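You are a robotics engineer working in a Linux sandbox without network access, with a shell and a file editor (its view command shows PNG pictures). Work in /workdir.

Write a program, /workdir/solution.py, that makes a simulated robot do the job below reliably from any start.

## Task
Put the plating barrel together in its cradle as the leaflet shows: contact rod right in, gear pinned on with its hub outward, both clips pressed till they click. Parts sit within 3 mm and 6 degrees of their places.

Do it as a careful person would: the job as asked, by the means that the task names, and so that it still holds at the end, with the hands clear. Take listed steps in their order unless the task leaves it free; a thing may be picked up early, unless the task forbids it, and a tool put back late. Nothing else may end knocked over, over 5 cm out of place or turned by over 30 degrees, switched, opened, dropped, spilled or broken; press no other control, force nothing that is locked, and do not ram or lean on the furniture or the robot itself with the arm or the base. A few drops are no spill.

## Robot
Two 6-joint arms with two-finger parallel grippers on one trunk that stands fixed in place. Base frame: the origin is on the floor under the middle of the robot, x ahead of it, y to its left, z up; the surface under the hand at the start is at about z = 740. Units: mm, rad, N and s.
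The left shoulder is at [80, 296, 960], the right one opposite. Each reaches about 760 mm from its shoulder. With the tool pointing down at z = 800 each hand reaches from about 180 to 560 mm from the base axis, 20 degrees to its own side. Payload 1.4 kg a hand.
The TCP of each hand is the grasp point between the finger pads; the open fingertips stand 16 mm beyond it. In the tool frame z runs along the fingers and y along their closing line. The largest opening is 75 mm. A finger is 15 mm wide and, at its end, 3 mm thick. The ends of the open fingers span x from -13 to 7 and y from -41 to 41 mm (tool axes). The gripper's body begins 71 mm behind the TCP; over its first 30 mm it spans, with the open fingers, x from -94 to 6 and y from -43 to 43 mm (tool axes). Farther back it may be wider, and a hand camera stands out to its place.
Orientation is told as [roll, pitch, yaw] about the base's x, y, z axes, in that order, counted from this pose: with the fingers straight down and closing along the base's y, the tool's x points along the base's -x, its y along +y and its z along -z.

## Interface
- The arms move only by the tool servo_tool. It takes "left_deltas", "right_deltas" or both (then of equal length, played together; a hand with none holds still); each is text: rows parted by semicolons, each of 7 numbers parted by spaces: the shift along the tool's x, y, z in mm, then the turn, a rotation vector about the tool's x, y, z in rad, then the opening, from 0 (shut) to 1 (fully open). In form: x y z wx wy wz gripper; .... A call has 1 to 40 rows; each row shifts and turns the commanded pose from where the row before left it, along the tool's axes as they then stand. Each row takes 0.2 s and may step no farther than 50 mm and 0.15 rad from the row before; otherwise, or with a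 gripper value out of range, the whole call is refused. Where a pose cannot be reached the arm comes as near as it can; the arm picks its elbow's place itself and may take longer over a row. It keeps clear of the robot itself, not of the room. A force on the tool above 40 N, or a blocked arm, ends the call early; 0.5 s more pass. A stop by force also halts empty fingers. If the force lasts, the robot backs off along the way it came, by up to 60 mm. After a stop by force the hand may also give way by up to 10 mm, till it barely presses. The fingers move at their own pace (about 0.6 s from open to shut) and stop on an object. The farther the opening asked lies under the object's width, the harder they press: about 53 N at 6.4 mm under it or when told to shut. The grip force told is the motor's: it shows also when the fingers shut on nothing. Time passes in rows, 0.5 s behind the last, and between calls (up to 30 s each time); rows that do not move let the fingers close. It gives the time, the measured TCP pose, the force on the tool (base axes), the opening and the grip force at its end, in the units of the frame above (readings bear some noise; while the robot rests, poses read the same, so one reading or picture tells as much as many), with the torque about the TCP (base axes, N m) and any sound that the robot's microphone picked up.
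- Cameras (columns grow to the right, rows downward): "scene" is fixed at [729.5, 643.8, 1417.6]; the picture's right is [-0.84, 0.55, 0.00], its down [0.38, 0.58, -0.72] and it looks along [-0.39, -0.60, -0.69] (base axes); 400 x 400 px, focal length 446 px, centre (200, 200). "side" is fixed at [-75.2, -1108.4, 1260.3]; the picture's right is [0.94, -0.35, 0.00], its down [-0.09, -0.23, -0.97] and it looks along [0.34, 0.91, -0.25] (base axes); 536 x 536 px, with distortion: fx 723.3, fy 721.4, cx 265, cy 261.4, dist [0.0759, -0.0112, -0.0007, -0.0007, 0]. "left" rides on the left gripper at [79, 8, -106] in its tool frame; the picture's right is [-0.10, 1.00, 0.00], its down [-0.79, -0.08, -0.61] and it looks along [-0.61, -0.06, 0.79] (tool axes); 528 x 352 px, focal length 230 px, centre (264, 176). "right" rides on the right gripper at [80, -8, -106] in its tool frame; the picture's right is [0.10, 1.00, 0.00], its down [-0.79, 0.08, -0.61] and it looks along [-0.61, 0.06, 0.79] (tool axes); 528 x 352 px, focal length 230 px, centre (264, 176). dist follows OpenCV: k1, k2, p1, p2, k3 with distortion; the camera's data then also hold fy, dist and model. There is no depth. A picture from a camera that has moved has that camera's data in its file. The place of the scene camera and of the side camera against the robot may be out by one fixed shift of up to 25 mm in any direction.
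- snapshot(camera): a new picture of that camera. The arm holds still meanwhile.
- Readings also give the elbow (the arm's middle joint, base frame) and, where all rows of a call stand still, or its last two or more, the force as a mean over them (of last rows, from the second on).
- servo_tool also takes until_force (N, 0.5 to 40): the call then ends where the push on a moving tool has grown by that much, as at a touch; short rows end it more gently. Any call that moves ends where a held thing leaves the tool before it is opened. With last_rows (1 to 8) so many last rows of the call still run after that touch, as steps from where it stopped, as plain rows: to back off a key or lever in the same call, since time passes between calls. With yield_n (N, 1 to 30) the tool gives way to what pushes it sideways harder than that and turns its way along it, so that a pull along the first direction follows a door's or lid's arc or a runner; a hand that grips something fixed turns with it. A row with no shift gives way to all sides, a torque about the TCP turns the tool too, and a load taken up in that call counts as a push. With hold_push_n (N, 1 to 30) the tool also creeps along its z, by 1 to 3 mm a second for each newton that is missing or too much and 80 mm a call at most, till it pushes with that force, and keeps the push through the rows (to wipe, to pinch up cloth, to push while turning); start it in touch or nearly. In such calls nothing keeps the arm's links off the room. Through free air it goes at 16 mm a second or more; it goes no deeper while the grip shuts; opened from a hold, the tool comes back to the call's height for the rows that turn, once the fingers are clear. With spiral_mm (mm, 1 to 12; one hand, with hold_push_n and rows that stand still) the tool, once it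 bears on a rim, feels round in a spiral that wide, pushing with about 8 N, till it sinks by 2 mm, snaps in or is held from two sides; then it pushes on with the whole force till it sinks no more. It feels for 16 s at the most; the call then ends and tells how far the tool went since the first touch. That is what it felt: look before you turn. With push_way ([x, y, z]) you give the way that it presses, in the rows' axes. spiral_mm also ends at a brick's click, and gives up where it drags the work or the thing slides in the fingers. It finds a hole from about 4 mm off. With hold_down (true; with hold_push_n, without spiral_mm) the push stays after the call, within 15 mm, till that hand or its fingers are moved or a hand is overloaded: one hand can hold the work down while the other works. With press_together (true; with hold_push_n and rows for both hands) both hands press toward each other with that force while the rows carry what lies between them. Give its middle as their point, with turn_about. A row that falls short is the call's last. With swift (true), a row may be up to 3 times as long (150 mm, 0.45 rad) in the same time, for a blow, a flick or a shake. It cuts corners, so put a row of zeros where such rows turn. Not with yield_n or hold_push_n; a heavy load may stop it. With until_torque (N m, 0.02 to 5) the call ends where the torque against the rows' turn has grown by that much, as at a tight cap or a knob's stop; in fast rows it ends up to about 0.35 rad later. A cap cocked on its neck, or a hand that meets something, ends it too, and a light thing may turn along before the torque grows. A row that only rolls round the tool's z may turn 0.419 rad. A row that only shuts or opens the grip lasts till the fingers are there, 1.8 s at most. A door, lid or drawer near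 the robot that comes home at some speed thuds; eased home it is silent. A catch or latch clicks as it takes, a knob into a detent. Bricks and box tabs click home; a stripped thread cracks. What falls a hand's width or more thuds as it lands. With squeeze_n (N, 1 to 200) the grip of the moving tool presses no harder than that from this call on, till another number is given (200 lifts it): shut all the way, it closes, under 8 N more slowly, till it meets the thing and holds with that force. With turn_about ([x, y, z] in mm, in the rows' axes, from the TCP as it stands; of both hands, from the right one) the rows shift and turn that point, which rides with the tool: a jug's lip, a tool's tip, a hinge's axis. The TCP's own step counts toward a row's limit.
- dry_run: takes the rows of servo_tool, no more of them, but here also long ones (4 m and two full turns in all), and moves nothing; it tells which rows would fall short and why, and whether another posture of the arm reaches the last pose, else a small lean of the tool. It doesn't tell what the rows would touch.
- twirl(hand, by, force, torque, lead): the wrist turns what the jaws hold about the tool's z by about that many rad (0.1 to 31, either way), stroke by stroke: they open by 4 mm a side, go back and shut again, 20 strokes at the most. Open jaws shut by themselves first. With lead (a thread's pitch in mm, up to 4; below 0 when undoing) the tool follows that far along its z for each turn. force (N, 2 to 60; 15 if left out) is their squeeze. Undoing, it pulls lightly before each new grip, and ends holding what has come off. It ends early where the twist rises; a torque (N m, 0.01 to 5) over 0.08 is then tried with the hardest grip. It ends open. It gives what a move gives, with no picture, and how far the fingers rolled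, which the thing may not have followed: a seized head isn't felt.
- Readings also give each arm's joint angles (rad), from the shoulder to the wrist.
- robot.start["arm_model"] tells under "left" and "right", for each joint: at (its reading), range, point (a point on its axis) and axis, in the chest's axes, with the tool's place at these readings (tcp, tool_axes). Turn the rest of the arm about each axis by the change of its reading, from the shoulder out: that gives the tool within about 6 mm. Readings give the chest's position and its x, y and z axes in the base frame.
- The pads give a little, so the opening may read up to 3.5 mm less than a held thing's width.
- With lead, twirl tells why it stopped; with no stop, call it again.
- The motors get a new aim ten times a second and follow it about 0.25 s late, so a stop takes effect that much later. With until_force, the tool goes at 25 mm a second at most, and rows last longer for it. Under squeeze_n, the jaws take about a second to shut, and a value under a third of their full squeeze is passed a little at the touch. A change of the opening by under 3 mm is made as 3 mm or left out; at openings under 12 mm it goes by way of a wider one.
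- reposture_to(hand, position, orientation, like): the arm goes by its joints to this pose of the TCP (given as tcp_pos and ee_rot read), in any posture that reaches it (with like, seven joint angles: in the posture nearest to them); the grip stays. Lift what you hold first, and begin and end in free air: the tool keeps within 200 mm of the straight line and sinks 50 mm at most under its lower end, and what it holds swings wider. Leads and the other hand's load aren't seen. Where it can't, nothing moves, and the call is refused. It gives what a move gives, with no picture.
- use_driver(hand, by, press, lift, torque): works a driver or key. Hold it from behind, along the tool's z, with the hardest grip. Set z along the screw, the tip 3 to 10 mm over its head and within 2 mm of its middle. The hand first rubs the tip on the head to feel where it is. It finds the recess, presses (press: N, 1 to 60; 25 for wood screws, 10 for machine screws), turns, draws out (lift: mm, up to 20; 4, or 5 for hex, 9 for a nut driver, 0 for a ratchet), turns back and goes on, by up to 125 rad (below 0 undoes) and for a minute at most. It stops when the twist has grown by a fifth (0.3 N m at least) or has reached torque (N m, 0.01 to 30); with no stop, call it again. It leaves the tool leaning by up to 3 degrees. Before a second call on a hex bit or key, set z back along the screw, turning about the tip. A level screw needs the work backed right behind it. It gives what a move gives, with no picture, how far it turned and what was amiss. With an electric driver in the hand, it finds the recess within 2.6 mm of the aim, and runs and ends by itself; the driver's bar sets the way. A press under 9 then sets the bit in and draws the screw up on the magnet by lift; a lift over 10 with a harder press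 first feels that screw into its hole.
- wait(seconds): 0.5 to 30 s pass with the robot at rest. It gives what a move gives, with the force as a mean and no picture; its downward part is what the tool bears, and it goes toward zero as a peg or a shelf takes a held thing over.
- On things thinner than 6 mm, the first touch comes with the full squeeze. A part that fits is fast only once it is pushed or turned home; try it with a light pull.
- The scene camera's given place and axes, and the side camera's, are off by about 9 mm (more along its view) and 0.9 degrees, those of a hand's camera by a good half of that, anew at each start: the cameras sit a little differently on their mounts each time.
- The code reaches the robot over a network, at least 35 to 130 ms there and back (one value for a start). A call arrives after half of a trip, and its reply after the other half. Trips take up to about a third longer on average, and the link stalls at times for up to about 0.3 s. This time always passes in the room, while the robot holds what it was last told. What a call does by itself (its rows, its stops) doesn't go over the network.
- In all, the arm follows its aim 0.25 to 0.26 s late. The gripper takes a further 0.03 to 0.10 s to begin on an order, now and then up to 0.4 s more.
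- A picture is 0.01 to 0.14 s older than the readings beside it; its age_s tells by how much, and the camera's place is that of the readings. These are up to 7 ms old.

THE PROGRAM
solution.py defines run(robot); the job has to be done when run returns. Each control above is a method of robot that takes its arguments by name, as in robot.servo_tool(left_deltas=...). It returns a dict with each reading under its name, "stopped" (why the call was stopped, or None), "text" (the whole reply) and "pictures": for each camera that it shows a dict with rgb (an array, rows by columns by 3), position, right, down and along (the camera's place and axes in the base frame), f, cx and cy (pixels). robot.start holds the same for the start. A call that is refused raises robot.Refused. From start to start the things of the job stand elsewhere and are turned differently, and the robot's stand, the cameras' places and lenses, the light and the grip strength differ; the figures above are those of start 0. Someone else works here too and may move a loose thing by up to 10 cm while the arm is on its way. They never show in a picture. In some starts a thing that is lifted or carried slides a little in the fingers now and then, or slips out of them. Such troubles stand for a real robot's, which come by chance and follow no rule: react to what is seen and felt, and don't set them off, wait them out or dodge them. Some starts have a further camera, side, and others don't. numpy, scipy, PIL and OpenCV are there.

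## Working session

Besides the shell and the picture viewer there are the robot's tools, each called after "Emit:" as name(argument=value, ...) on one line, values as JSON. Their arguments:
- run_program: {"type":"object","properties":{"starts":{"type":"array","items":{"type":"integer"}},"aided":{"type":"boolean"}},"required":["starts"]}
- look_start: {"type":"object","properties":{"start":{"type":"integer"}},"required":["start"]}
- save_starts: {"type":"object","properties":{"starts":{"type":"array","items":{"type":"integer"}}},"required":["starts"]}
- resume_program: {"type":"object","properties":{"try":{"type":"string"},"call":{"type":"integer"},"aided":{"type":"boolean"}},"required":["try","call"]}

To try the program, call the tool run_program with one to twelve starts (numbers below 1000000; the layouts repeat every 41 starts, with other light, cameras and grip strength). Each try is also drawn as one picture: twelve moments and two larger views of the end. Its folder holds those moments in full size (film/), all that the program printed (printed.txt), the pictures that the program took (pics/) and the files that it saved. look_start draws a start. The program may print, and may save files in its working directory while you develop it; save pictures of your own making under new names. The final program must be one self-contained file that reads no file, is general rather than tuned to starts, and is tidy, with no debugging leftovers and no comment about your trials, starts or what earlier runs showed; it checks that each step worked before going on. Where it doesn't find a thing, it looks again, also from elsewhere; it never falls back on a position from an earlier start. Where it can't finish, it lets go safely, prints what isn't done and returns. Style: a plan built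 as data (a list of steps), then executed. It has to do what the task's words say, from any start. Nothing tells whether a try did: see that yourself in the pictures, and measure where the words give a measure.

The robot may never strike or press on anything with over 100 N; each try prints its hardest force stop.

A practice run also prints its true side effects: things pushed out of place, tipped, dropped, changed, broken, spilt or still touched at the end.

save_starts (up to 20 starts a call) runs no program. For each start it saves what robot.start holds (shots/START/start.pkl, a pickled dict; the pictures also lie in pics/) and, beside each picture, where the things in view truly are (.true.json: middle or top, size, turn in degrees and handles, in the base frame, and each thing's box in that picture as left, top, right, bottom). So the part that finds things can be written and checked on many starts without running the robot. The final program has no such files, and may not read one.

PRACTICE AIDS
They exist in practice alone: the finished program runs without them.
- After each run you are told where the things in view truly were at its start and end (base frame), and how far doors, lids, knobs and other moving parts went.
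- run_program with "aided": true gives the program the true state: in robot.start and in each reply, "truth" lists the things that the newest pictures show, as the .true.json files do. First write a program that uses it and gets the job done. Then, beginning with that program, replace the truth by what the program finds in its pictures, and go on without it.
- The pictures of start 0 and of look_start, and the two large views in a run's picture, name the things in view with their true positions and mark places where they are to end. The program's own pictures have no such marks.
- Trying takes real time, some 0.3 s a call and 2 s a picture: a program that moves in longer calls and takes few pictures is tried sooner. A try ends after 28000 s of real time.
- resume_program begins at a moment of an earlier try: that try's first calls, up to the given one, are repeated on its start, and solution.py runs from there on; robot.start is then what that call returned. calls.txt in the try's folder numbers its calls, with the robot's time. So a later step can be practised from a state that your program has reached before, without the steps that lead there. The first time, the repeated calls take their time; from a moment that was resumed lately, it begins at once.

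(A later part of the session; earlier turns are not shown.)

```bash
cd /workdir; cat src/c_arms.py src/d_shapes.py src/d_things.py
```

```text
# ---------------------------------------------------------------- the arms' bodies and their errors

def finger_points():
    """Points on one finger (y counts outward from its pad), each with the room it is given."""
    rows = []
    for z, back, thick, room in ((18, -8, 2.4, 0), (12, -13, 3.3, 0), (5, -19, 4.4, 0.5), (-3, -27, 5.5, 1),
                                 (-12, -35, 6.7, 1.5), (-22, -43, 11, 2.5), (-32, -53, 15.5, 3.5),
                                 (-44, -66, 21, 5), (-56, -84, 25, 6)):
        xs = np.linspace(6, back, 2 + int((6 - back) / (10 + 2 * room)))
        rows += [(x + 1.4, y, z - 1.8, room) for x in xs for y in (room, thick)]
    return np.array(rows)


FINGER = finger_points()
PALM = np.array([(x, y, -84, 19) for x in (-80, -56, -32, -8) for y in (-29, 0, 29)]
                + [(x, y, z, 6.6) for x in (-91, 3) for y in (-40, 0, 40) for z in (-71, -98)]
                + [(-44, 0, z, 36) for z in (-115, -140, -170, -195)] + [(-82, 0, -108, 17)]
                + [(87, y, -117, 20) for y in (-7, 7)] + [(x, 0, -119, 15.5) for x in (8, 32, 56)], float)
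LIMBS = {1: [(0, 0, z, 55) for z in (110, 160, 210, 264)],
         2: [(x, 0, 60, 48) for x in (0, 50, 100, 150, 200, 245)],
         3: [(0, 0, -30, 48), (62, 0, -74, 46)]}


def hand_balls(width):
    return np.vstack([PALM] + [FINGER * [1, s, 1, 1] + [0, s * width / 2, 0, 0] for s in (1, -1)])


def gravity_loads(base, posture):
    """About how far the arm's own weight bends each joint, or takes up its play, from -1 to 1."""
    frames = chain(base, posture)
    torques = np.zeros(np.shape(posture))
    for link, middle, weight in ((1, (0, 0, 150), 12), (2, (130, 0, 50), 10), (3, (20, 0, -60), 7), (5, (0, 0, -60), 8)):
        at = frames[link][..., :3, :3] @ np.array(middle, float) + frames[link][..., :3, 3]
        for k in range(1, link + 1):
            moment = np.cross(at - frames[k][..., :3, 3], [0, 0, -weight])
            torques[..., k] += (moment * frames[k][..., :3, AXES[k]]).sum(-1) / 1000
    return np.tanh(torques / [1, 20, 12, 0.3, 0.2, 1])


class Arm:
    """One arm: what it reads, what it was told, and where that truly puts its tool."""

    DOUBT = np.array([5, 3, 3, 0.005, 0.012, 0.003] + [0.04] * 6 + [1e-5, 0.02, 0.02, 0.005, 0.006, 1e-5])

    def __init__(self, hand, start):
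        self.hand = hand
        self.side = 1 if hand == "left" else -1
        axis = np.add(start["chest position"], start["arm_model"][hand]["point"][0])
        self.base = shift(axis[0], axis[1], start["chest position"][2])
        self.errors = np.zeros(18)
        self.mount = nominal_mount(self.side)
        self.cast = np.array([0.03, 0.15])
        self.opening = 75.0
        self.thing = self.held = self.gripped = None
        self.way_out = None
        self.read(start)
        self.forget_command()
        self.park = np.array([0.45 * self.side, -0.35, -0.1, -0.95, 0, 0])

    def read(self, reply):
        self.posture = solve(self.base, read_pose(reply, self.hand))[0]
        self.width = reply[self.hand + "_gripper_width"]
        self.force = np.array(reply.get(self.hand + "_mean force", reply[self.hand + "_force"]))

    def forget_command(self):
        """told is the pose last commanded, aimed the posture meant by it, and trim the allowance for the joints' lag."""
        self.told, self.aimed, self.trim = chain(self.base, self.posture)[-1], self.posture, np.zeros(6)

    @property
    def load(self):
        """Balls that fill what the hand holds, in the tool's frame."""
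        if self.thing:
            return np.c_[put(self.held, self.thing.kind.balls[:, :3]), self.thing.kind.balls[:, 3]]

    def frames(self, posture, errors=None):
        """The true frames; the errors are those of the stand, of the joints' zeros and of the joints' give."""
        e = self.errors if errors is None else errors
        return chain(self.base @ twist(e[:6]), posture + e[6:12] + e[12:] * gravity_loads(self.base, posture))

    def tool(self):
        return self.frames(self.posture)[-1]

    def reach(self, tool):
        """The readings at which the tool truly has this pose, and their room to the joints' ends."""
        e = self.errors
        true, room = solve(self.base @ twist(e[:6]), tool)
        posture = true - e[6:12]
        posture = posture - e[12:] * gravity_loads(self.base, posture)
        return posture, np.minimum(room, np.minimum(posture - LOW, HIGH - posture).min(-1))

    def balls(self, posture, width, load=None):
        """Balls that fill the arm, the hand and its load: middles and radii."""
        frames = self.frames(posture)
        groups = [(frames[k], np.array(rows, float)) for k, rows in LIMBS.items()]
        groups.append((frames[-1], np.vstack([hand_balls(width)] + ([] if load is None else [load]))))
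        return (np.concatenate([put(M, rows[:, :3]) for M, rows in groups], -2),
                np.concatenate([rows[:, 3] for _, rows in groups]))


def clearance(middles, radii, obstacles, enough=60.0):
    """The least distance of each set of balls from obstacles: (shape, pose, growth) each."""
    if middles.size > 300000:
        pieces = [np.array_split(each, 2) for each in (middles, np.broadcast_to(radii, middles.shape[:-1]))]
        return np.concatenate([clearance(*piece, obstacles, enough) for piece in zip(*pieces)])
    points, radii = middles.reshape(-1, 3), np.broadcast_to(radii, middles.shape[:-1]).ravel()
    least = np.full(len(points), enough)
    for shape, pose, grow in obstacles:
        ball = bound(np.vstack(shape.hulls))
        near = np.flatnonzero(np.linalg.norm(points - put(pose, ball[:3]), axis=1) - radii < ball[3] + enough)
        local = put(inv(pose), points[near]).T
        distance = np.min([(planes[:, :3] @ local + planes[:, 3:]).max(0) for planes in shape.solids], 0)
        least[near] = np.minimum(least[near], distance - radii[near] - grow)
    return least.reshape(middles.shape[:-1]).min(-1)
# ---------------------------------------------------------------- the shapes of the hand and of the parts

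def gripper_shape(side, width):
    """The fingers' edges as the hand's own camera sees them, and the solids that block its sight."""
    shape = Shape(2.5)

    def on(finger, points):
        points = np.array(points, float) * [1, finger, 1] + [0, finger * width / 2, 0]
        return put(twist([1.4, 0, -1.8, 0.0073, -0.0037, 0]), points) * [1, side, 1]

    for finger in (-1, 1):
        shape.path(on(finger, [(5.1, 2.4, 15.8), (6, 6.7, -12), (6.2, 20.1, -44.5)]))
        shape.path(on(finger, [(0, 0.4, 18), (-7.9, 0.6, 18.4), (-19.3, 0.4, 4.9), (-50.2, 2.4, -29.7)]))
        waist = list(corners((6, -34.5), (0.3, 6.7), (-12,)))
        shape.solid(on(finger, waist + list(corners((6, -8), (0, 2.4), (18,)))))
        shape.solid(on(finger, waist + [(6, 25, -53), (-60, 2, -40)] + list(corners((6, -80), (3, 24), (-61,)))))
    shape.solid(on(1, corners((6.4, -45), (-36, 25), (-61.5, -74))))
    shape.solid(corners((0.7, -87), (-45, 45), (-70, -100)))
    shape.solid(corners((-8, -80), (-36, 36), (-100, -260)))
    for finger, line in ((-1, [(3.7, 26.2, -53.3), (6.1, 24, -60.2)]), (-1, [(3, 24.3, -60.8), (-40, 24.3, -60.7)]),
                         (1, [(4.5, 23.3, -52), (4.1, 23.5, -67)]), (1, [(-3.3, 24.6, -68.1), (-38.7, 24.6, -68.2)]),
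                         (1, [(6.3, -30, -63.1), (6.5, -11, -63.3)]), (1, [(2.4, -36.1, -63.7), (1.8, -35.7, -70.4)])):
        shape.path(on(finger, line))
    shape.path(on(1, [(-1.7, -20.3 - width / 2, -69.1), (-1.5, 0.7 - width / 2, -69.4)]))
    return shape


def nominal_mount(side):
    right, along = np.array([-0.0973 * side, 0.9953, 0]), np.array([-0.609, -0.0595 * side, 0.791])
    return frame(np.c_[right, np.cross(along, right), along], (79.5, 7.7 * side, -106.4))


def drum_shape():
    """Origin on the axis, in the middle of the body; the bush points along y."""
    shape = Shape(4.0)
    section = [(-23.1, -40), (23.1, -40), (46.2, 0), (25, 36.7), (25, 52), (-25, 52), (-25, 36.7), (-46.2, 0)]
    for s in (-1, 1):
        flank = [(21, -40), (23.1, -40), (46.2, 0), (25, 36.7), (21, 36.7)]
        shape.solid([(s * x, y, z) for x, z in flank for y in (-73, 73)])
        shape.solid([(x, s * y, z) for x, z in section if z < 50 for y in (65, 73)])
        shape.box((s * 21, s * 25), (-73, 73), (30, 52), 0)
        shape.box((-25, 25), (s * 65, s * 73), (30, 52), 0)
    shape.box((-23, 23), (-73, 73), (-40, -37), 0)
    ends = [np.array([(x, y, z) for x, z in section]) for y in (-73, 73)]
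    for end in ends:
        shape.path(end, shut=True)
    for k, edge in enumerate(zip(*ends)):
        shape.path(edge, 0.3 if k in (3, 6) else 1)
    shape.path([(-21, -65, 52), (21, -65, 52), (21, 65, 52), (-21, 65, 52)], shut=True)
    shape.step = 2.5
    shape.round((0, 73, 0), (0, 95, 0), (11, 11))
    shape.ring((0, 95, 0), EY, 3.5)
    shape.round((0, -73, 0), (0, -85, 0), (11, 11), (0, 0.5), 0.5)
    shape.box((-6, 6), (-119, -85), (-6, 6))
    shape.ring((0, -111.5, 6), EZ, 2.5)
    shape.box((-48, 48), (-84, 84), (-68, -42), 0)
    for y in (-1, 1):
        shape.box((-30, 30), (y * 74, y * 84), (-45, -26), 0)
        for x in (-1, 1):
            shape.box((x * 24, x * 46), (y * 40, y * 64), (-45, -16), 0)
    return shape


def baffle_shape():
    """Origin in the middle of the hole."""
    shape = Shape(3.0)
    shape.box((-20.2, 20.2), (-1.7, 1.7), (-40.4, 40.4))
    for y in (-1.7, 1.7):
        shape.ring((0, y, 0), EY, 6.45)
    return shape


def rod_shape():
    """Origin where the shaft leaves the head; the head points along y."""
    shape = Shape(3.0)
    shape.round((0, 0, 0), (0, -131, 0), (3, 3), (0.5, 0), 0.7)
    shape.round((0, -131, 0), (0, -137, 0), (3, 1.2), (0, 1))
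    shape.soft_box((-9, 9), (0, 30), (-9, 9), 2.2, 2)
    return shape


def gear_shape():
    """Origin in the middle of the flat face; the hub points along z."""
    shape = Shape(2.0)
    shape.round((0, 0, 0), (0, 0, 7.9), (28, 28), (0, 0), 0)
    shape.round((0, 0, 8), (0, 0, 18), (13, 13), (0.5, 1))
    for z in (0, 18):
        shape.path([(-6.4, -6.4, z), (6.4, -6.4, z), (6.4, 6.4, z), (-6.4, 6.4, z)], 2, True)
    for z, weight in ((8, 0.5), (0, 0.25)):
        tooth = [(25, -1.9, z), (29, -0.87, z), (29, 0.87, z), (25, 1.9, z)]
        shape.path(put(spin(2, np.arange(28) * np.pi / 14), tooth).reshape(-1, 3), weight, True)
    return shape


def pin_shape():
    """Origin where the shank leaves the head; the head points along z."""
    shape = Shape(1.5)
    shape.round((0, 0, 0), (0, 0, 19), (6.4, 6.4))
    shape.round((0, 0, 0), (0, 0, -19.3), (1.6, 1.6), (0, 0), 0.9)
    shape.round((0, 0, -19.3), (0, 0, -22.3), (1.6, 0.6), (0, 0.5), 0.9)
    return shape


def door_shape(weight=1.0):
    """Origin in the middle of the plate's underside. The weight is that of all but the ribs."""
    shape = Shape(4.0)
    shape.box((-24.8, 24.8), (-72.6, 72.6), (0.3, 4.2), weight)
    shape.box((-5.7, 5.7), (-15.9, 15.9), (4.2, 19.5), 0.5 * weight)
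    shape.box((-20, 20), (-64, 64), (-6, 0.3), 0.3 * weight)
    for y in (-54.5, -35.5, 35.5, 54.5):
        shape.box((-21.9, 21.9), (y - 1.4, y + 1.4), (4.2, 6.2), 0.8)
    return shape


def clip_shape():
    """Origin in the middle of the bridge's underside."""
    shape = Shape(2.0)
    shape.box((-28.6, 28.6), (-6.9, 6.9), (0, 3.8))
    shape.box((-7.9, 7.9), (-6.8, 6.8), (3.8, 17.4))
    leg = [(28.7, 0), (28.7, -13.4), (27.1, -13.4), (25.3, -9.9), (25.3, 0)]
    for s in (-1, 1):
        shape.prism(*([(s * x, y, z) for x, z in leg] for y in (-6.9, 6.9)))
    return shape


def blocks(*boxes):
    shape = Shape(4.0)
    for box in boxes:
        shape.box(*box, 0)
    return shape


def leaflet_shape():
    """Origin on the table, in the middle of the lower edge; the board leans back along x."""
    shape = Shape(8.0)
    face = [(0, -210, 2), (0, 210, 2), (185, 210, 265), (185, -210, 265)]
    shape.path(face, shut=True)
    shape.solid(face + list(corners((0, 200), (-210, 210), (0,))) + [(200, y, 265) for y in (-210, 210)])
    return shape


# ---------------------------------------------------------------- the parts and the plan

TABLE = 740.0
LIFT = 42.0
DRUM, LEAFLET, RIBS = drum_shape(), leaflet_shape(), door_shape(0)
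JIG = blocks(((84, 116), (-216, -184), (-68, -41)), ((-74, 74), (-13, 13), (-68, -60)))  # pin stand, cradle's lugs
PAD_SPOTS = ((-2, 4), (-1, 8), (2, 11), (-3, 11), (3, 13.5), (-3, 13.5), (6, 15.5))


@dataclass(eq=False)
class Pinch:
    """A way to take a part between the pads, told in the part's frame."""

    point: tuple
    closing: np.ndarray
    way: np.ndarray        # where the fingers point when the hand is upright
    width: float
    leans: tuple = (12,)   # the best leans of the hand toward its camera's side, in degrees
    cost: float = 0.0
    short: float = 0.0     # how far before the seat the fingers have to let go; infinite if it won't do for seating


class Kind:
    """A kind of part.

    paint: for each tint, the solids that show it; it is sought by the first. turns: the turns that leave it as it is.
    rests: how it can lie on the table, the usual way first. holder: what it stands in when it rests that way.
    twins: moves after which it looks much the same, but isn't.
    tip: the point that enters first. heel: (point, opening) where fingertips can push it home.
    """

    def __init__(self, name, shape, paint, turns, rests, pinches, tip, heel, holder=None, twins=()):
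        self.name, self.shape, self.tints, self.turns, self.rests = name, shape, list(paint), turns, rests
        self.tip, self.heel, self.holder, self.twins = np.array(tip, float), heel, holder, twins
        draw = np.random.default_rng(0).dirichlet
        inside = [draw([0.6 / len(hull) ** 0.5] * len(hull), 300) @ hull for hull in shape.hulls]
        self.size = np.ptp(np.vstack(shape.hulls), axis=0).max()
        self.middle = (np.vstack(shape.hulls).min(0) + np.vstack(shape.hulls).max(0)) / 2
        marks = [spread_out(np.vstack([0.85 * inside[k] + 0.15 * shape.hulls[k].mean(0) for k in solids]), 30 // len(paint))
                 for solids in paint.values()]
        self.marks, self.anchor = np.vstack(marks), marks[0].mean(0)
        self.balls = np.c_[spread_out(np.vstack(shape.hulls + inside), 40), np.full(40, 2.0)]
        rows = []
        for pinch, sign, lean, (x, z) in itertools.product(pinches, (1, -1), range(-84, 85, 6), PAD_SPOTS):
            upright = frame(np.c_[np.cross(sign * pinch.closing, pinch.way), sign * pinch.closing, pinch.way], pinch.point)
            leaning = min(1.5, *(abs(lean - best) / 25 + 0.3 * rank for rank, best in enumerate(pinch.leans)))
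            rows.append((upright @ spin(1, -lean * DEG) @ shift(-x, 0, -z), pinch.width, pinch.short,
                         pinch.cost + leaning + z / 10 + abs(x - lean / 12) / 30 + (z > 15)))
        grips, widths, shorts, costs = map(np.array, zip(*rows))
        near, free = [(shape, HERE, 0)] + [(holder, HERE, 2)] * bool(holder), np.zeros(len(grips), bool)
        for width in set(widths):
            balls = hand_balls(width + 1.5)
            free[widths == width] = clearance(put(grips[widths == width], balls[:, :3]), balls[:, 3], near, 1.0) > 0.1
        self.grips, self.widths, self.shorts, self.costs = grips[free], widths[free], shorts[free], costs[free]


def turns_about(axis, n):
    return spin(axis, np.arange(n) * 2 * np.pi / n)


BAFFLE = Kind(
    "baffle", baffle_shape(), {"blue": [0]}, turns_about(2, 2),
    rests=[shift(0, 0, 45.5), shift(0, 0, 2) @ spin(0, 90 * DEG)],
    pinches=[Pinch((0, 0, 33), EY, -EZ, 3.5), Pinch((0, 0, 33), EY, -EZ, 3.5, (36,), cost=0.6, short=16),
             Pinch((0, 0, 35), EX, -EZ, 41, cost=0.9, short=24)],
    tip=(0, 0, -40.4), heel=((0, 0, 40.4), 0),
    holder=blocks(((-27, 27), (3, 16), (-45.5, -17)), ((-27, 27), (-16, -3), (-45.5, -17))))
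ROD = Kind(
    "contact rod", rod_shape(), {"yellow": [0], "grey": [2]}, turns_about(1, 4),
    rests=[shift(0, 0, 15), shift(0, 0, 9) @ spin(0, 3 * DEG)],
    pinches=[Pinch((0, 16, 1.5), EX, -EZ, 18, (30,))] + [
        Pinch((0, -20, 0), roll[:3, 0], -roll[:3, 2], 6, (24,), cost=0.8, short=42)
        for roll in spin(1, np.array([-36, -26, -14, 14, 26, 36]) * DEG)],
    tip=(0, -137, 0), heel=((0, 30, 0), 0),
    holder=blocks(((-13, 13), (-113, 27), (-15, -9)), ((-13, 13), (-96, -86), (-9, -3))))
GEAR = Kind(
    "gear", gear_shape(), {"yellow": [0, 1]}, turns_about(2, 4),
    rests=[HERE, shift(0, 0, 18) @ spin(0, np.pi)],
    pinches=[Pinch((0, 0, 14), turn[:3, 0], -EZ, 26, (40, -33)) for turn in turns_about(2, 24)[:12]],
    tip=(0, 0, 0), heel=((0, 0, 18), 16), twins=turns_about(2, 28)[1:7])
PIN = Kind(
    "pin", pin_shape(), {"green": [0]}, turns_about(2, 24),
    rests=[shift(0, 0, 6.4) @ spin(1, 90 * DEG)],
    pinches=[Pinch((0, 0, 11), EY, EX, 13, (33,)), Pinch((0, 0, -1.6), EZ, EX, 41.3, cost=0.5, short=np.inf)] + [
        Pinch((0, 0, 10), spin(0, skew * DEG)[:3, 1], EX, width, cost=cost, short=np.inf)
        for skew, width, cost in ((20, 19, 0.6), (-20, 19, 0.6), (40, 23, 0.9), (-40, 23, 0.9))] + [
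        Pinch((0, 0, -1), spin(0, skew * DEG)[:3, 1], EX, 42, cost=1.2, short=np.inf) for skew in (68, -68)],
    tip=(0, 0, -22.3), heel=((0, 0, 19), 0), twins=[about((0, 0, 9.5), spin(0, np.pi))])
DOOR = Kind(
    "door", door_shape(), {"cream": [0], "red": [3, 4, 5, 6]}, turns_about(2, 2),
    rests=[shift(0, 0, 6), shift(0, 0, 16.5) @ spin(1, 140 * DEG)],
    pinches=[Pinch((0, 0, 13), EX, -EZ, 12), Pinch((0, 0, 13), EY, -EZ, 32, cost=0.4)] + [
        Pinch((0, y, 2), EX, -EZ, 50, cost=0.8, short=np.inf) for y in (-48, 48)],
    tip=(0, 0, -6), heel=((0, 0, 20), 0))
CLIP = Kind(
    "clip", clip_shape(), {"red": [0, 1, 2, 3]}, turns_about(2, 2),
    rests=[shift(0, 0, 13.4), shift(0, 0, 7) @ spin(0, 90 * DEG), shift(0, 0, 17.5) @ spin(0, np.pi)],
    pinches=[Pinch((0, 0, 11), EX, -EZ, 16), Pinch((0, 0, 16.5), EY, -EZ, 14, cost=0.6)],
    tip=(0, 0, -13.4), heel=((0, 0, 17.5), 0))
KINDS = (GEAR, BAFFLE, DOOR, ROD, PIN, CLIP)


@dataclass(eq=False)
class Step:
    """One part to be put in. Seat and way are told in the drum's frame, depths back from the seat."""

    name: str
    kind: Kind
    seat: np.ndarray
    way: np.ndarray
    entry: float           # the depth at which the tip meets the mouth
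    play: float            # how far apart the tries lie when the hand feels for the mouth
    force: float           # the push that it gets at the seat
    view: tuple = None     # from where its depth is seen best, to either side
    askew: float = 0.0     # the turn with which it passes the mouth more easily
    slot: float = 0.0      # then the depth at which its slot begins
    clicks: bool = False   # it is home when it is heard to click
    watched: bool = False  # its own hand's camera does not see well how it is held


PLAN = [
    Step("baffle into its slot", BAFFLE, shift(0, 0, 3.5), -EZ, 88.9, 2.4, 4, (0, 0.6, 0.8), 28 * DEG, 75, watched=True),
    Step("contact rod right in", ROD, shift(0, 96, 0), -EY, 136, 2.8, 11, (0.6, 0.1, 0.8), watched=True),
    Step("gear onto the shaft, hub outward", GEAR, shift(0, -85, 0) @ spin(0, 90 * DEG), EY, 34, 1.4, 7, (0.5, 0.35, 0.8)),
    Step("pin through the shaft", PIN, shift(0, -111.5, 6), -EZ, 22.3, 2.4, 4, (0.65, 0.45, 0.6)),
    Step("door onto the collar", DOOR, shift(0, 0, 52), -EZ, 6, 1.5, 5, (0.75, 0.2, 0.6)),
    Step("clip at the gear's end", CLIP, shift(0, -45, 57), -EZ, 12.4, 1.4, 23, clicks=True),
    Step("clip at the rod's end", CLIP, shift(0, 45, 57), -EZ, 12.4, 1.4, 23, clicks=True),
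]


@dataclass(eq=False)
class Thing:
    """One part in the room, as it was last seen."""

    kind: Kind
    pose: np.ndarray = None
    trust: float = 0.0
    state: str = "loose"   # or "held", or "placed"
    sight: object = None
    moved: bool = False
    upset: bool = False    # it may no longer rest in the usual way
    detours: int = 0
    lift: float = LIFT     # the height from which it is approached, and to which it is lifted

    @property
    def middle(self):
        return put(self.pose, self.kind.middle)
```

```bash
cd /workdir; cat src/e_motion.py src/f_sight.py
```

```text
# ---------------------------------------------------------------- moving

class Trouble(Exception):
    """A move or a step did not come off."""


TROUBLES = (Trouble, ValueError, IndexError)    # the last two arise where a search leaves nothing to choose from


def ease(n):
    """Fractions of a way, for n rows that start and end softly."""
    t = np.arange(1, n + 1) / n
    return t * t * (3 - 2 * t)


def thread(stations, fractions):
    """Postures along a way of straight pieces in joint space."""
    stations = np.array(stations)
    lengths = np.linalg.norm(np.diff(stations, axis=0) * [3, 3, 2.5, 1.5, 1.3, 1], axis=1) + 1e-9
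    ends = np.r_[0, np.cumsum(lengths)]
    return np.stack([np.interp(fractions * ends[-1], ends, column) for column in stations.T], -1)


class Mover:
    """Moves the arms between the obstacles that are known."""

    def __init__(self, robot):
        self.robot = robot
        self.arms = {hand: Arm(hand, robot.start) for hand in HANDS}
        self.random = np.random.default_rng(0)
        self.things = [Thing(step.kind) for step in PLAN]
        self.fixtures = {"robot": (blocks(((-70, 175), (-440, 440), (790, 850)), ((-110, 10), (-60, 60), (790, 1700))), HERE)}
        self.clicked = False

    def other(self, arm):
        return self.arms["right" if arm.hand == "left" else "left"]

    def obstacles(self, but=()):
        fixed = [(shape, pose, 0) for name, (shape, pose) in self.fixtures.items() if name not in but]
        return fixed + [(thing.kind.shape, thing.pose, 3 * (thing.state == "loose")) for thing in self.things
                        if thing.pose is not None and thing.state != "held" and thing not in but]

    def room(self, arm, postures, width, load=None, but=(), alone=False):
        """How far the arm stays from everything. Only the fingers and their load may come down to the table."""
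        middles, radii = arm.balls(postures, width, load)
        least = clearance(middles, radii, self.obstacles(but))
        if "table" not in but:
            least = np.minimum(least, (middles[..., 2] - radii - TABLE - 8 * (radii > 6.5)).min(-1))
        if not alone:
            other = self.other(arm)
            centres, sizes = other.balls(other.posture, other.opening, other.load)
            for k in np.flatnonzero((sizes > 15) | (np.arange(len(sizes)) % 9 == 0)):
                distance = np.linalg.norm(middles - centres[k], axis=-1) - radii
                least = np.minimum(least, distance.min(-1) - max(sizes[k], 20))
        return least

    def send(self, arm, poses):
        """Command these poses of the tool, one a row."""
        for first in range(0, len(poses), 40):
            some = poses[first:first + 40]
            rows = np.c_[untwist(inv(np.concatenate([[arm.told], some[:-1]])) @ some), np.full(len(some), arm.opening / 75)]
            text = ";".join(" ".join(f"{value:.6f}" for value in row) for row in rows)
            try:
                reply = self.robot.servo_tool(**{arm.hand + "_deltas": text})
            except self.robot.Refused as refusal:
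                raise Trouble(f"the {arm.hand} arm refused a move ({refusal})") from refusal
            for each in self.arms.values():
                each.read(reply)
            arm.told = some[-1]
            self.clicked |= any(word in str(reply.get("heard")) for word in ("snap", "click"))
            if reply["stopped"] or "out of reach" in reply["text"]:
                arm.forget_command()
                raise Trouble(f"the {arm.hand} arm stopped short ({reply['stopped'] or 'out of reach'})")
            if arm.thing and arm.width < min(5, arm.gripped / 2):
                arm.forget_command()
                raise Trouble(f"the {arm.thing.kind.name} slipped out of the fingers")

    def follow(self, arm, postures, rest=2):
        poses = shift(arm.trim[:3]) @ chain(arm.base, postures)[-1] @ twist(arm.trim * [0, 0, 0, 1, 1, 1])
        before = np.concatenate([[arm.told], poses[:-1]])
        far, turn = gap(before, poses)
        pieces = np.ceil(np.maximum(far / 44, turn / 0.135) + 1e-9).astype(int)
        self.send(arm, np.concatenate([*map(between, before, poses, pieces)] + [poses[-1:]] * rest))
        arm.aimed = postures[-1]

    def glide(self, arm, tool, pace=10.0, rest=1):
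        """Take the tool straight to a pose, by about pace mm a row."""
        start = arm.frames(arm.aimed)[-1]
        far, turn = gap(start, tool)
        way = start @ twist(np.outer(ease(2 + int(max(far, turn * 250) / pace)), untwist(inv(start) @ tool)))
        postures, reach = arm.reach(way)
        if reach[-1] < 0.012 or reach.min() < 0:
            raise Trouble(f"the {arm.hand} arm cannot reach there")
        self.follow(arm, postures, rest)

    def correct(self, arm, tool, point, free=np.zeros(3), slack=0.0):
        """Trim the command by what the readings miss of a pose, above all at a point of the tool.

        The miss along the free direction, and the first millimetres of slack, are left as they are.
        """
        now = arm.tool()
        miss = put(tool, point) - put(now, point)
        miss -= free * (miss @ free)
        miss = unit(miss) * max(0, np.linalg.norm(miss) - slack)
        turn = untwist(inv(now) @ tool)[3:] * (0 if slack else 0.4)
        limits = np.array([9, 9, 9, 0.04, 0.04, 0.04])
        arm.trim = np.clip(arm.trim + np.r_[0.7 * miss - now[:3, :3] @ np.cross(turn, point), turn], -limits, limits)

    def aim(self, arm, tool, point, within=0.8, tries=4, free=np.zeros(3)):
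        """Glide to a pose and work off the joints' lag."""
        self.glide(arm, tool)
        for _ in range(tries):
            miss = put(tool, point) - put(arm.tool(), point)
            if np.linalg.norm(miss - free * (miss @ free)) < within:
                break
            self.correct(arm, tool, point, free)
            self.glide(arm, tool, rest=0)

    def route(self, arm, goal, margin):
        """A way to a posture that keeps the margin wherever its two ends allow."""
        def room(postures):
            return self.room(arm, postures, max(arm.opening, arm.width), arm.load)

        ends = np.array([arm.posture, goal])
        tools = arm.frames(ends)[-1]
        at_ends = np.minimum(room(ends), margin) - 2
        lifted = []
        for end, tool in zip(ends, tools):
            postures, reach = arm.reach(shift(0, 0, np.arange(0, 200, 30)) @ tool)
            lifted.append([end] + [p for p, r in zip(postures[1:], reach[1:]) if r > 0.05])
        for attempt in range(400):
            if attempt < 7:
                via = [some[min(attempt, len(some) - 1)] for some in lifted]
            else:
                first, last = (some[self.random.integers(len(some))] for some in lifted)
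                high = [p + self.random.normal(size=6) * min(0.5, 0.004 * attempt) for p in (first, last)]
                for posture, tuck in zip(high, self.random.uniform(0, min(1, attempt / 60), 2)):
                    posture[1:4] += tuck * (np.array([-0.2, 0.0, -0.8]) - posture[1:4])
                via = [first, *np.clip(high, LOW + 0.08, HIGH - 0.08), last]
            way = [ends[0], *via, goal]
            postures = thread(way, np.linspace(0, 1, 70))
            distance, turn = gap(arm.frames(postures)[-1][:, None], tools)
            allowed = (at_ends + 0.12 * np.maximum(distance, 100 * turn)).min(1).clip(max=margin)
            allowed = np.minimum(allowed, allowed * (1 if attempt < 200 else 0.6))
            if (postures[:, 2] > -1.25).all() and (room(postures) >= allowed - 0.5).all():
                return way
        raise Trouble(f"no free way for the {arm.hand} arm")

    def travel(self, arm, goal, margin=22.0):
        way = self.route(arm, goal, margin)
        poses = chain(arm.base, thread(way, np.linspace(0, 1, 41)))[-1]
        far, turn = gap(poses[:-1], poses[1:])
        arm.trim = np.zeros(6)
        self.follow(arm, thread(way, ease(3 + int(np.maximum(far / 32, turn / 0.11).sum()))))
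        far, turn = gap(arm.told, chain(arm.base, arm.posture)[-1])
        if far > 14 or turn > 0.09:
            arm.forget_command()
            self.follow(arm, goal[None])

    def park(self, arm):
        if np.abs(arm.posture - arm.park).max() > 0.1:
            self.travel(arm, arm.park)

    def grip(self, arm, opening):
        arm.opening = float(np.clip(opening, 0, 75))
        self.send(arm, np.array([arm.told] * 2))


# ---------------------------------------------------------------- looking

BLURS = (2.5, 1.5, 1, 0.7, 0.5)
FAINT, FAIR = 0.1, 0.24    # marks for a part that is worth a closer look, and for one that counts as seen


class Sight:
    """A picture of a hand camera, with the posture in which it was taken.

    Covers are what blocks the camera's sight: (shape, view, growth) each.
    """

    def __init__(self, arm, data):
        self.arm, self.posture, self.width = arm, arm.posture, arm.width
        self.picture = Picture(data)
        self.gripper = gripper_shape(arm.side, arm.width)
        self.drum = None

    @property
    def camera(self):
        return self.arm.frames(self.posture)[-1] @ self.arm.mount

    def covers(self, things=(), grow=1.0):
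        """The hand and other things, (shape, pose) each."""
        back = inv(self.camera)
        return [(self.gripper, inv(self.arm.mount), 1.5)] + [(shape, back @ pose, grow) for shape, pose in things]

    def shows(self, points, covers):
        return self.picture.open_to(put(inv(self.camera), points), covers)

    def distance(self, point):
        return np.linalg.norm(point - self.camera[:3, 3])

    def on_level(self, pixels, height):
        """Where the pixels' rays come down to this height."""
        camera = self.camera
        rays = self.picture.rays(pixels) @ camera[:3, :3].T
        return camera[:3, 3] + rays * ((height - camera[2, 3]) / np.minimum(rays[:, 2:], -1e-3))

    def fit(self, shape, pose, covers, prior, reach, blurs=BLURS, rate=None):
        """Fit a shape that may lie up to reach mm from the pose. The fit's pose is a view."""
        view = inv(self.camera) @ pose
        guesses = [view]
        if reach:
            middle = put(view, bound(np.vstack(shape.hulls))[:3])
            spread = 2.5 if reach > 8 else 1.5
            step = np.linalg.norm(middle) / self.picture.focal * spread
            across = np.arange(-np.ceil(reach / step), np.ceil(reach / step) + 1) * step
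            rolls = np.linspace(-1, 1, 5) * reach / 500 if reach > 8 else [0]
            x, y, z, roll = combos(across, across, (-0.35 * reach, 0, 0.35 * reach), rolls)
            moves = shift(np.c_[x, y, 0 * x] + np.outer(z, unit(middle))) @ about(middle, spin(2, roll))
            guesses += self.picture.search(shape, view, moves, covers, spread, 4)
        return max((Fit(shape, self.picture, covers, guess, view, prior, blurs) for guess in guesses),
                   key=rate or (lambda fit: fit.quality * min(1, fit.amount / 100) ** 0.5))

    def tinted(self, kind, marks):
        """Which of a part's marks, given in the camera's frame, have their tint."""
        groups = np.split(self.picture.project(marks), len(kind.tints), -2)
        return np.concatenate([self.picture.at(self.picture.tinted(tint, self.arm.cast), pixels)
                               for tint, pixels in zip(kind.tints, groups)], -1)

    def paint(self, kind, view, covers):
        """The share of a part's marks that have its tint, and the share of them that is in sight."""
        marks = put(view, kind.marks)
        seen = self.picture.open_to(marks, covers)
        return self.tinted(kind, marks)[seen].sum() / max(1, seen.sum()), seen.mean()

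    def rate(self, kind, fit, covers):
        """How sure the fit of a part is that may be largely hidden."""
        return fit.quality * min(1, 0.4 + self.paint(kind, fit.pose, covers)[0]) * min(1, fit.amount / 25)

    def judge(self, kind, pose, covers, reach=0):
        """Fit a part that rests near the pose; gives how sure that is, and the pose."""
        prior = turned(sure(8, 8, 0.8, 0.012, 0.012, 0.15), shift(-put(pose, kind.middle)) @ pose)
        fit = self.fit(kind.shape, pose, covers, prior, reach, rate=lambda each: self.rate(kind, each, covers)
                       * (1 - 0.2 * np.tanh(gap(self.camera @ each.pose, pose)[0] / 8)))
        paint, seen = self.paint(kind, fit.pose, covers)
        return fit.quality * min(1, 0.25 + paint) * min(1, seen / 0.7) * min(1, fit.amount / 15), self.camera @ fit.pose

    def tell_apart(self, kind, pose, covers):
        """Of a part's pose and those in which it looks much the same, the one that suits the picture best."""
        def merit(mark, pose):
            _, pixels, normals, weights = self.picture.outline(kind.shape, inv(self.camera) @ pose, covers)
            return 0.3 * mark + self.picture.agreement(pixels, normals, weights, 1.5) if len(pixels) else 0

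        judged = [self.judge(kind, pose @ twin, covers) for twin in [HERE, *kind.twins]]
        merits = [merit(*each) for each in judged]
        return pose if max(merits) < merits[0] + 0.01 else judged[np.argmax(merits)][1]

    def leads(self, kind, covers):
        """The pixels of patches that have the kind's tint and might be a part of it."""
        rows, columns = np.nonzero(self.picture.tinted(kind.tints[0], self.arm.cast)[::2, ::2])
        points = self.on_level(2.0 * np.c_[columns, rows], TABLE + put(kind.rests[0], kind.anchor)[2])
        rays = points - self.camera[:3, 3]
        good = (np.linalg.norm(rays, axis=1) < 480) & (unit(rays)[:, 2] < -0.42)
        good[good] = self.shows(points[good], covers)
        rows, columns, points = rows[good], columns[good], points[good]
        mask = np.zeros(self.picture.size[::-1] // 2, np.uint8)
        mask[rows, columns] = 1
        labels = cv2.connectedComponents(cv2.dilate(mask, np.ones((3, 3), np.uint8)))[1][rows, columns]
        found = []
        for label in np.unique(labels):
            some = labels == label
            area = some.sum() * (2 * self.distance(points[some].mean(0)) / self.picture.focal) ** 2
            if some.sum() > 3 and 0.01 < area / kind.size ** 2 < 1.5:
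                found.append(2.0 * np.c_[columns[some], rows[some]])
        return sorted(found, key=len, reverse=True)[:4]

    def explains(self, kind, pose, patch):
        """The share of a patch that a part in this pose would fill."""
        grain = self.distance(pose[:3, 3]) / self.picture.focal
        back = inv(pose) @ self.camera
        return kind.shape.hides(back[:3, 3], put(back, 2000 * self.picture.rays(patch)), 2 * grain).mean()

    def recognise(self, kind, rest, patch, covers):
        """Try a part in every turn around a patch; gives the best judgement."""
        picture, back = self.picture, inv(self.camera)
        anchor = put(rest, kind.anchor)
        spot = self.on_level(patch.mean(0)[None], TABLE + anchor[2])[0]
        grain = self.distance(spot) / picture.focal
        step = max(kind.size / 40, 1.5 * grain)
        spread = 1.5 if step < 2 * grain else 2.5 if step < 3.5 * grain else 4
        across = np.arange(-np.ceil(0.27 * kind.size / step), np.ceil(0.27 * kind.size / step) + 1) * step
        slides = np.c_[tuple(combos(across, across, [0]))]
        moves = (slides @ back[:3, :3].T).astype(np.float32)[:, None]
        alike = ((rest @ kind.turns @ inv(rest))[:, 2, 2] > 0.999).sum()
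        tries = []
        for yaw in np.arange(0, 2 * np.pi / alike, min(0.2, 2.5 * step / kind.size)):
            pose = shift(spot) @ spin(2, yaw) @ shift(-anchor) @ rest
            points, _, normals, weights = picture.outline(kind.shape, back @ pose, covers)
            if len(points) > 10:
                paint = self.tinted(kind, put(back @ pose, kind.marks) + moves).mean(1)
                likely = np.argsort(-paint)[:250]
                few = slice(None, None, 1 + len(points) // 100)
                pixels = picture.project(put(back @ pose, points[few]).astype(np.float32) + moves[likely])
                marks = picture.agreement(pixels, normals[few], weights[few], spread) * (0.25 + paint[likely])
                tries.append((marks.max(), shift(slides[likely[marks.argmax()]]) @ pose))
        tries.sort(key=lambda each: -each[0])
        judged = [self.judge(kind, pose, covers) for _, pose in tries[:8]]
        return max(((mark * min(1, self.explains(kind, pose, patch) / 0.9) ** 2, pose) for mark, pose in judged),
                   key=lambda each: each[0], default=(0, None))
```

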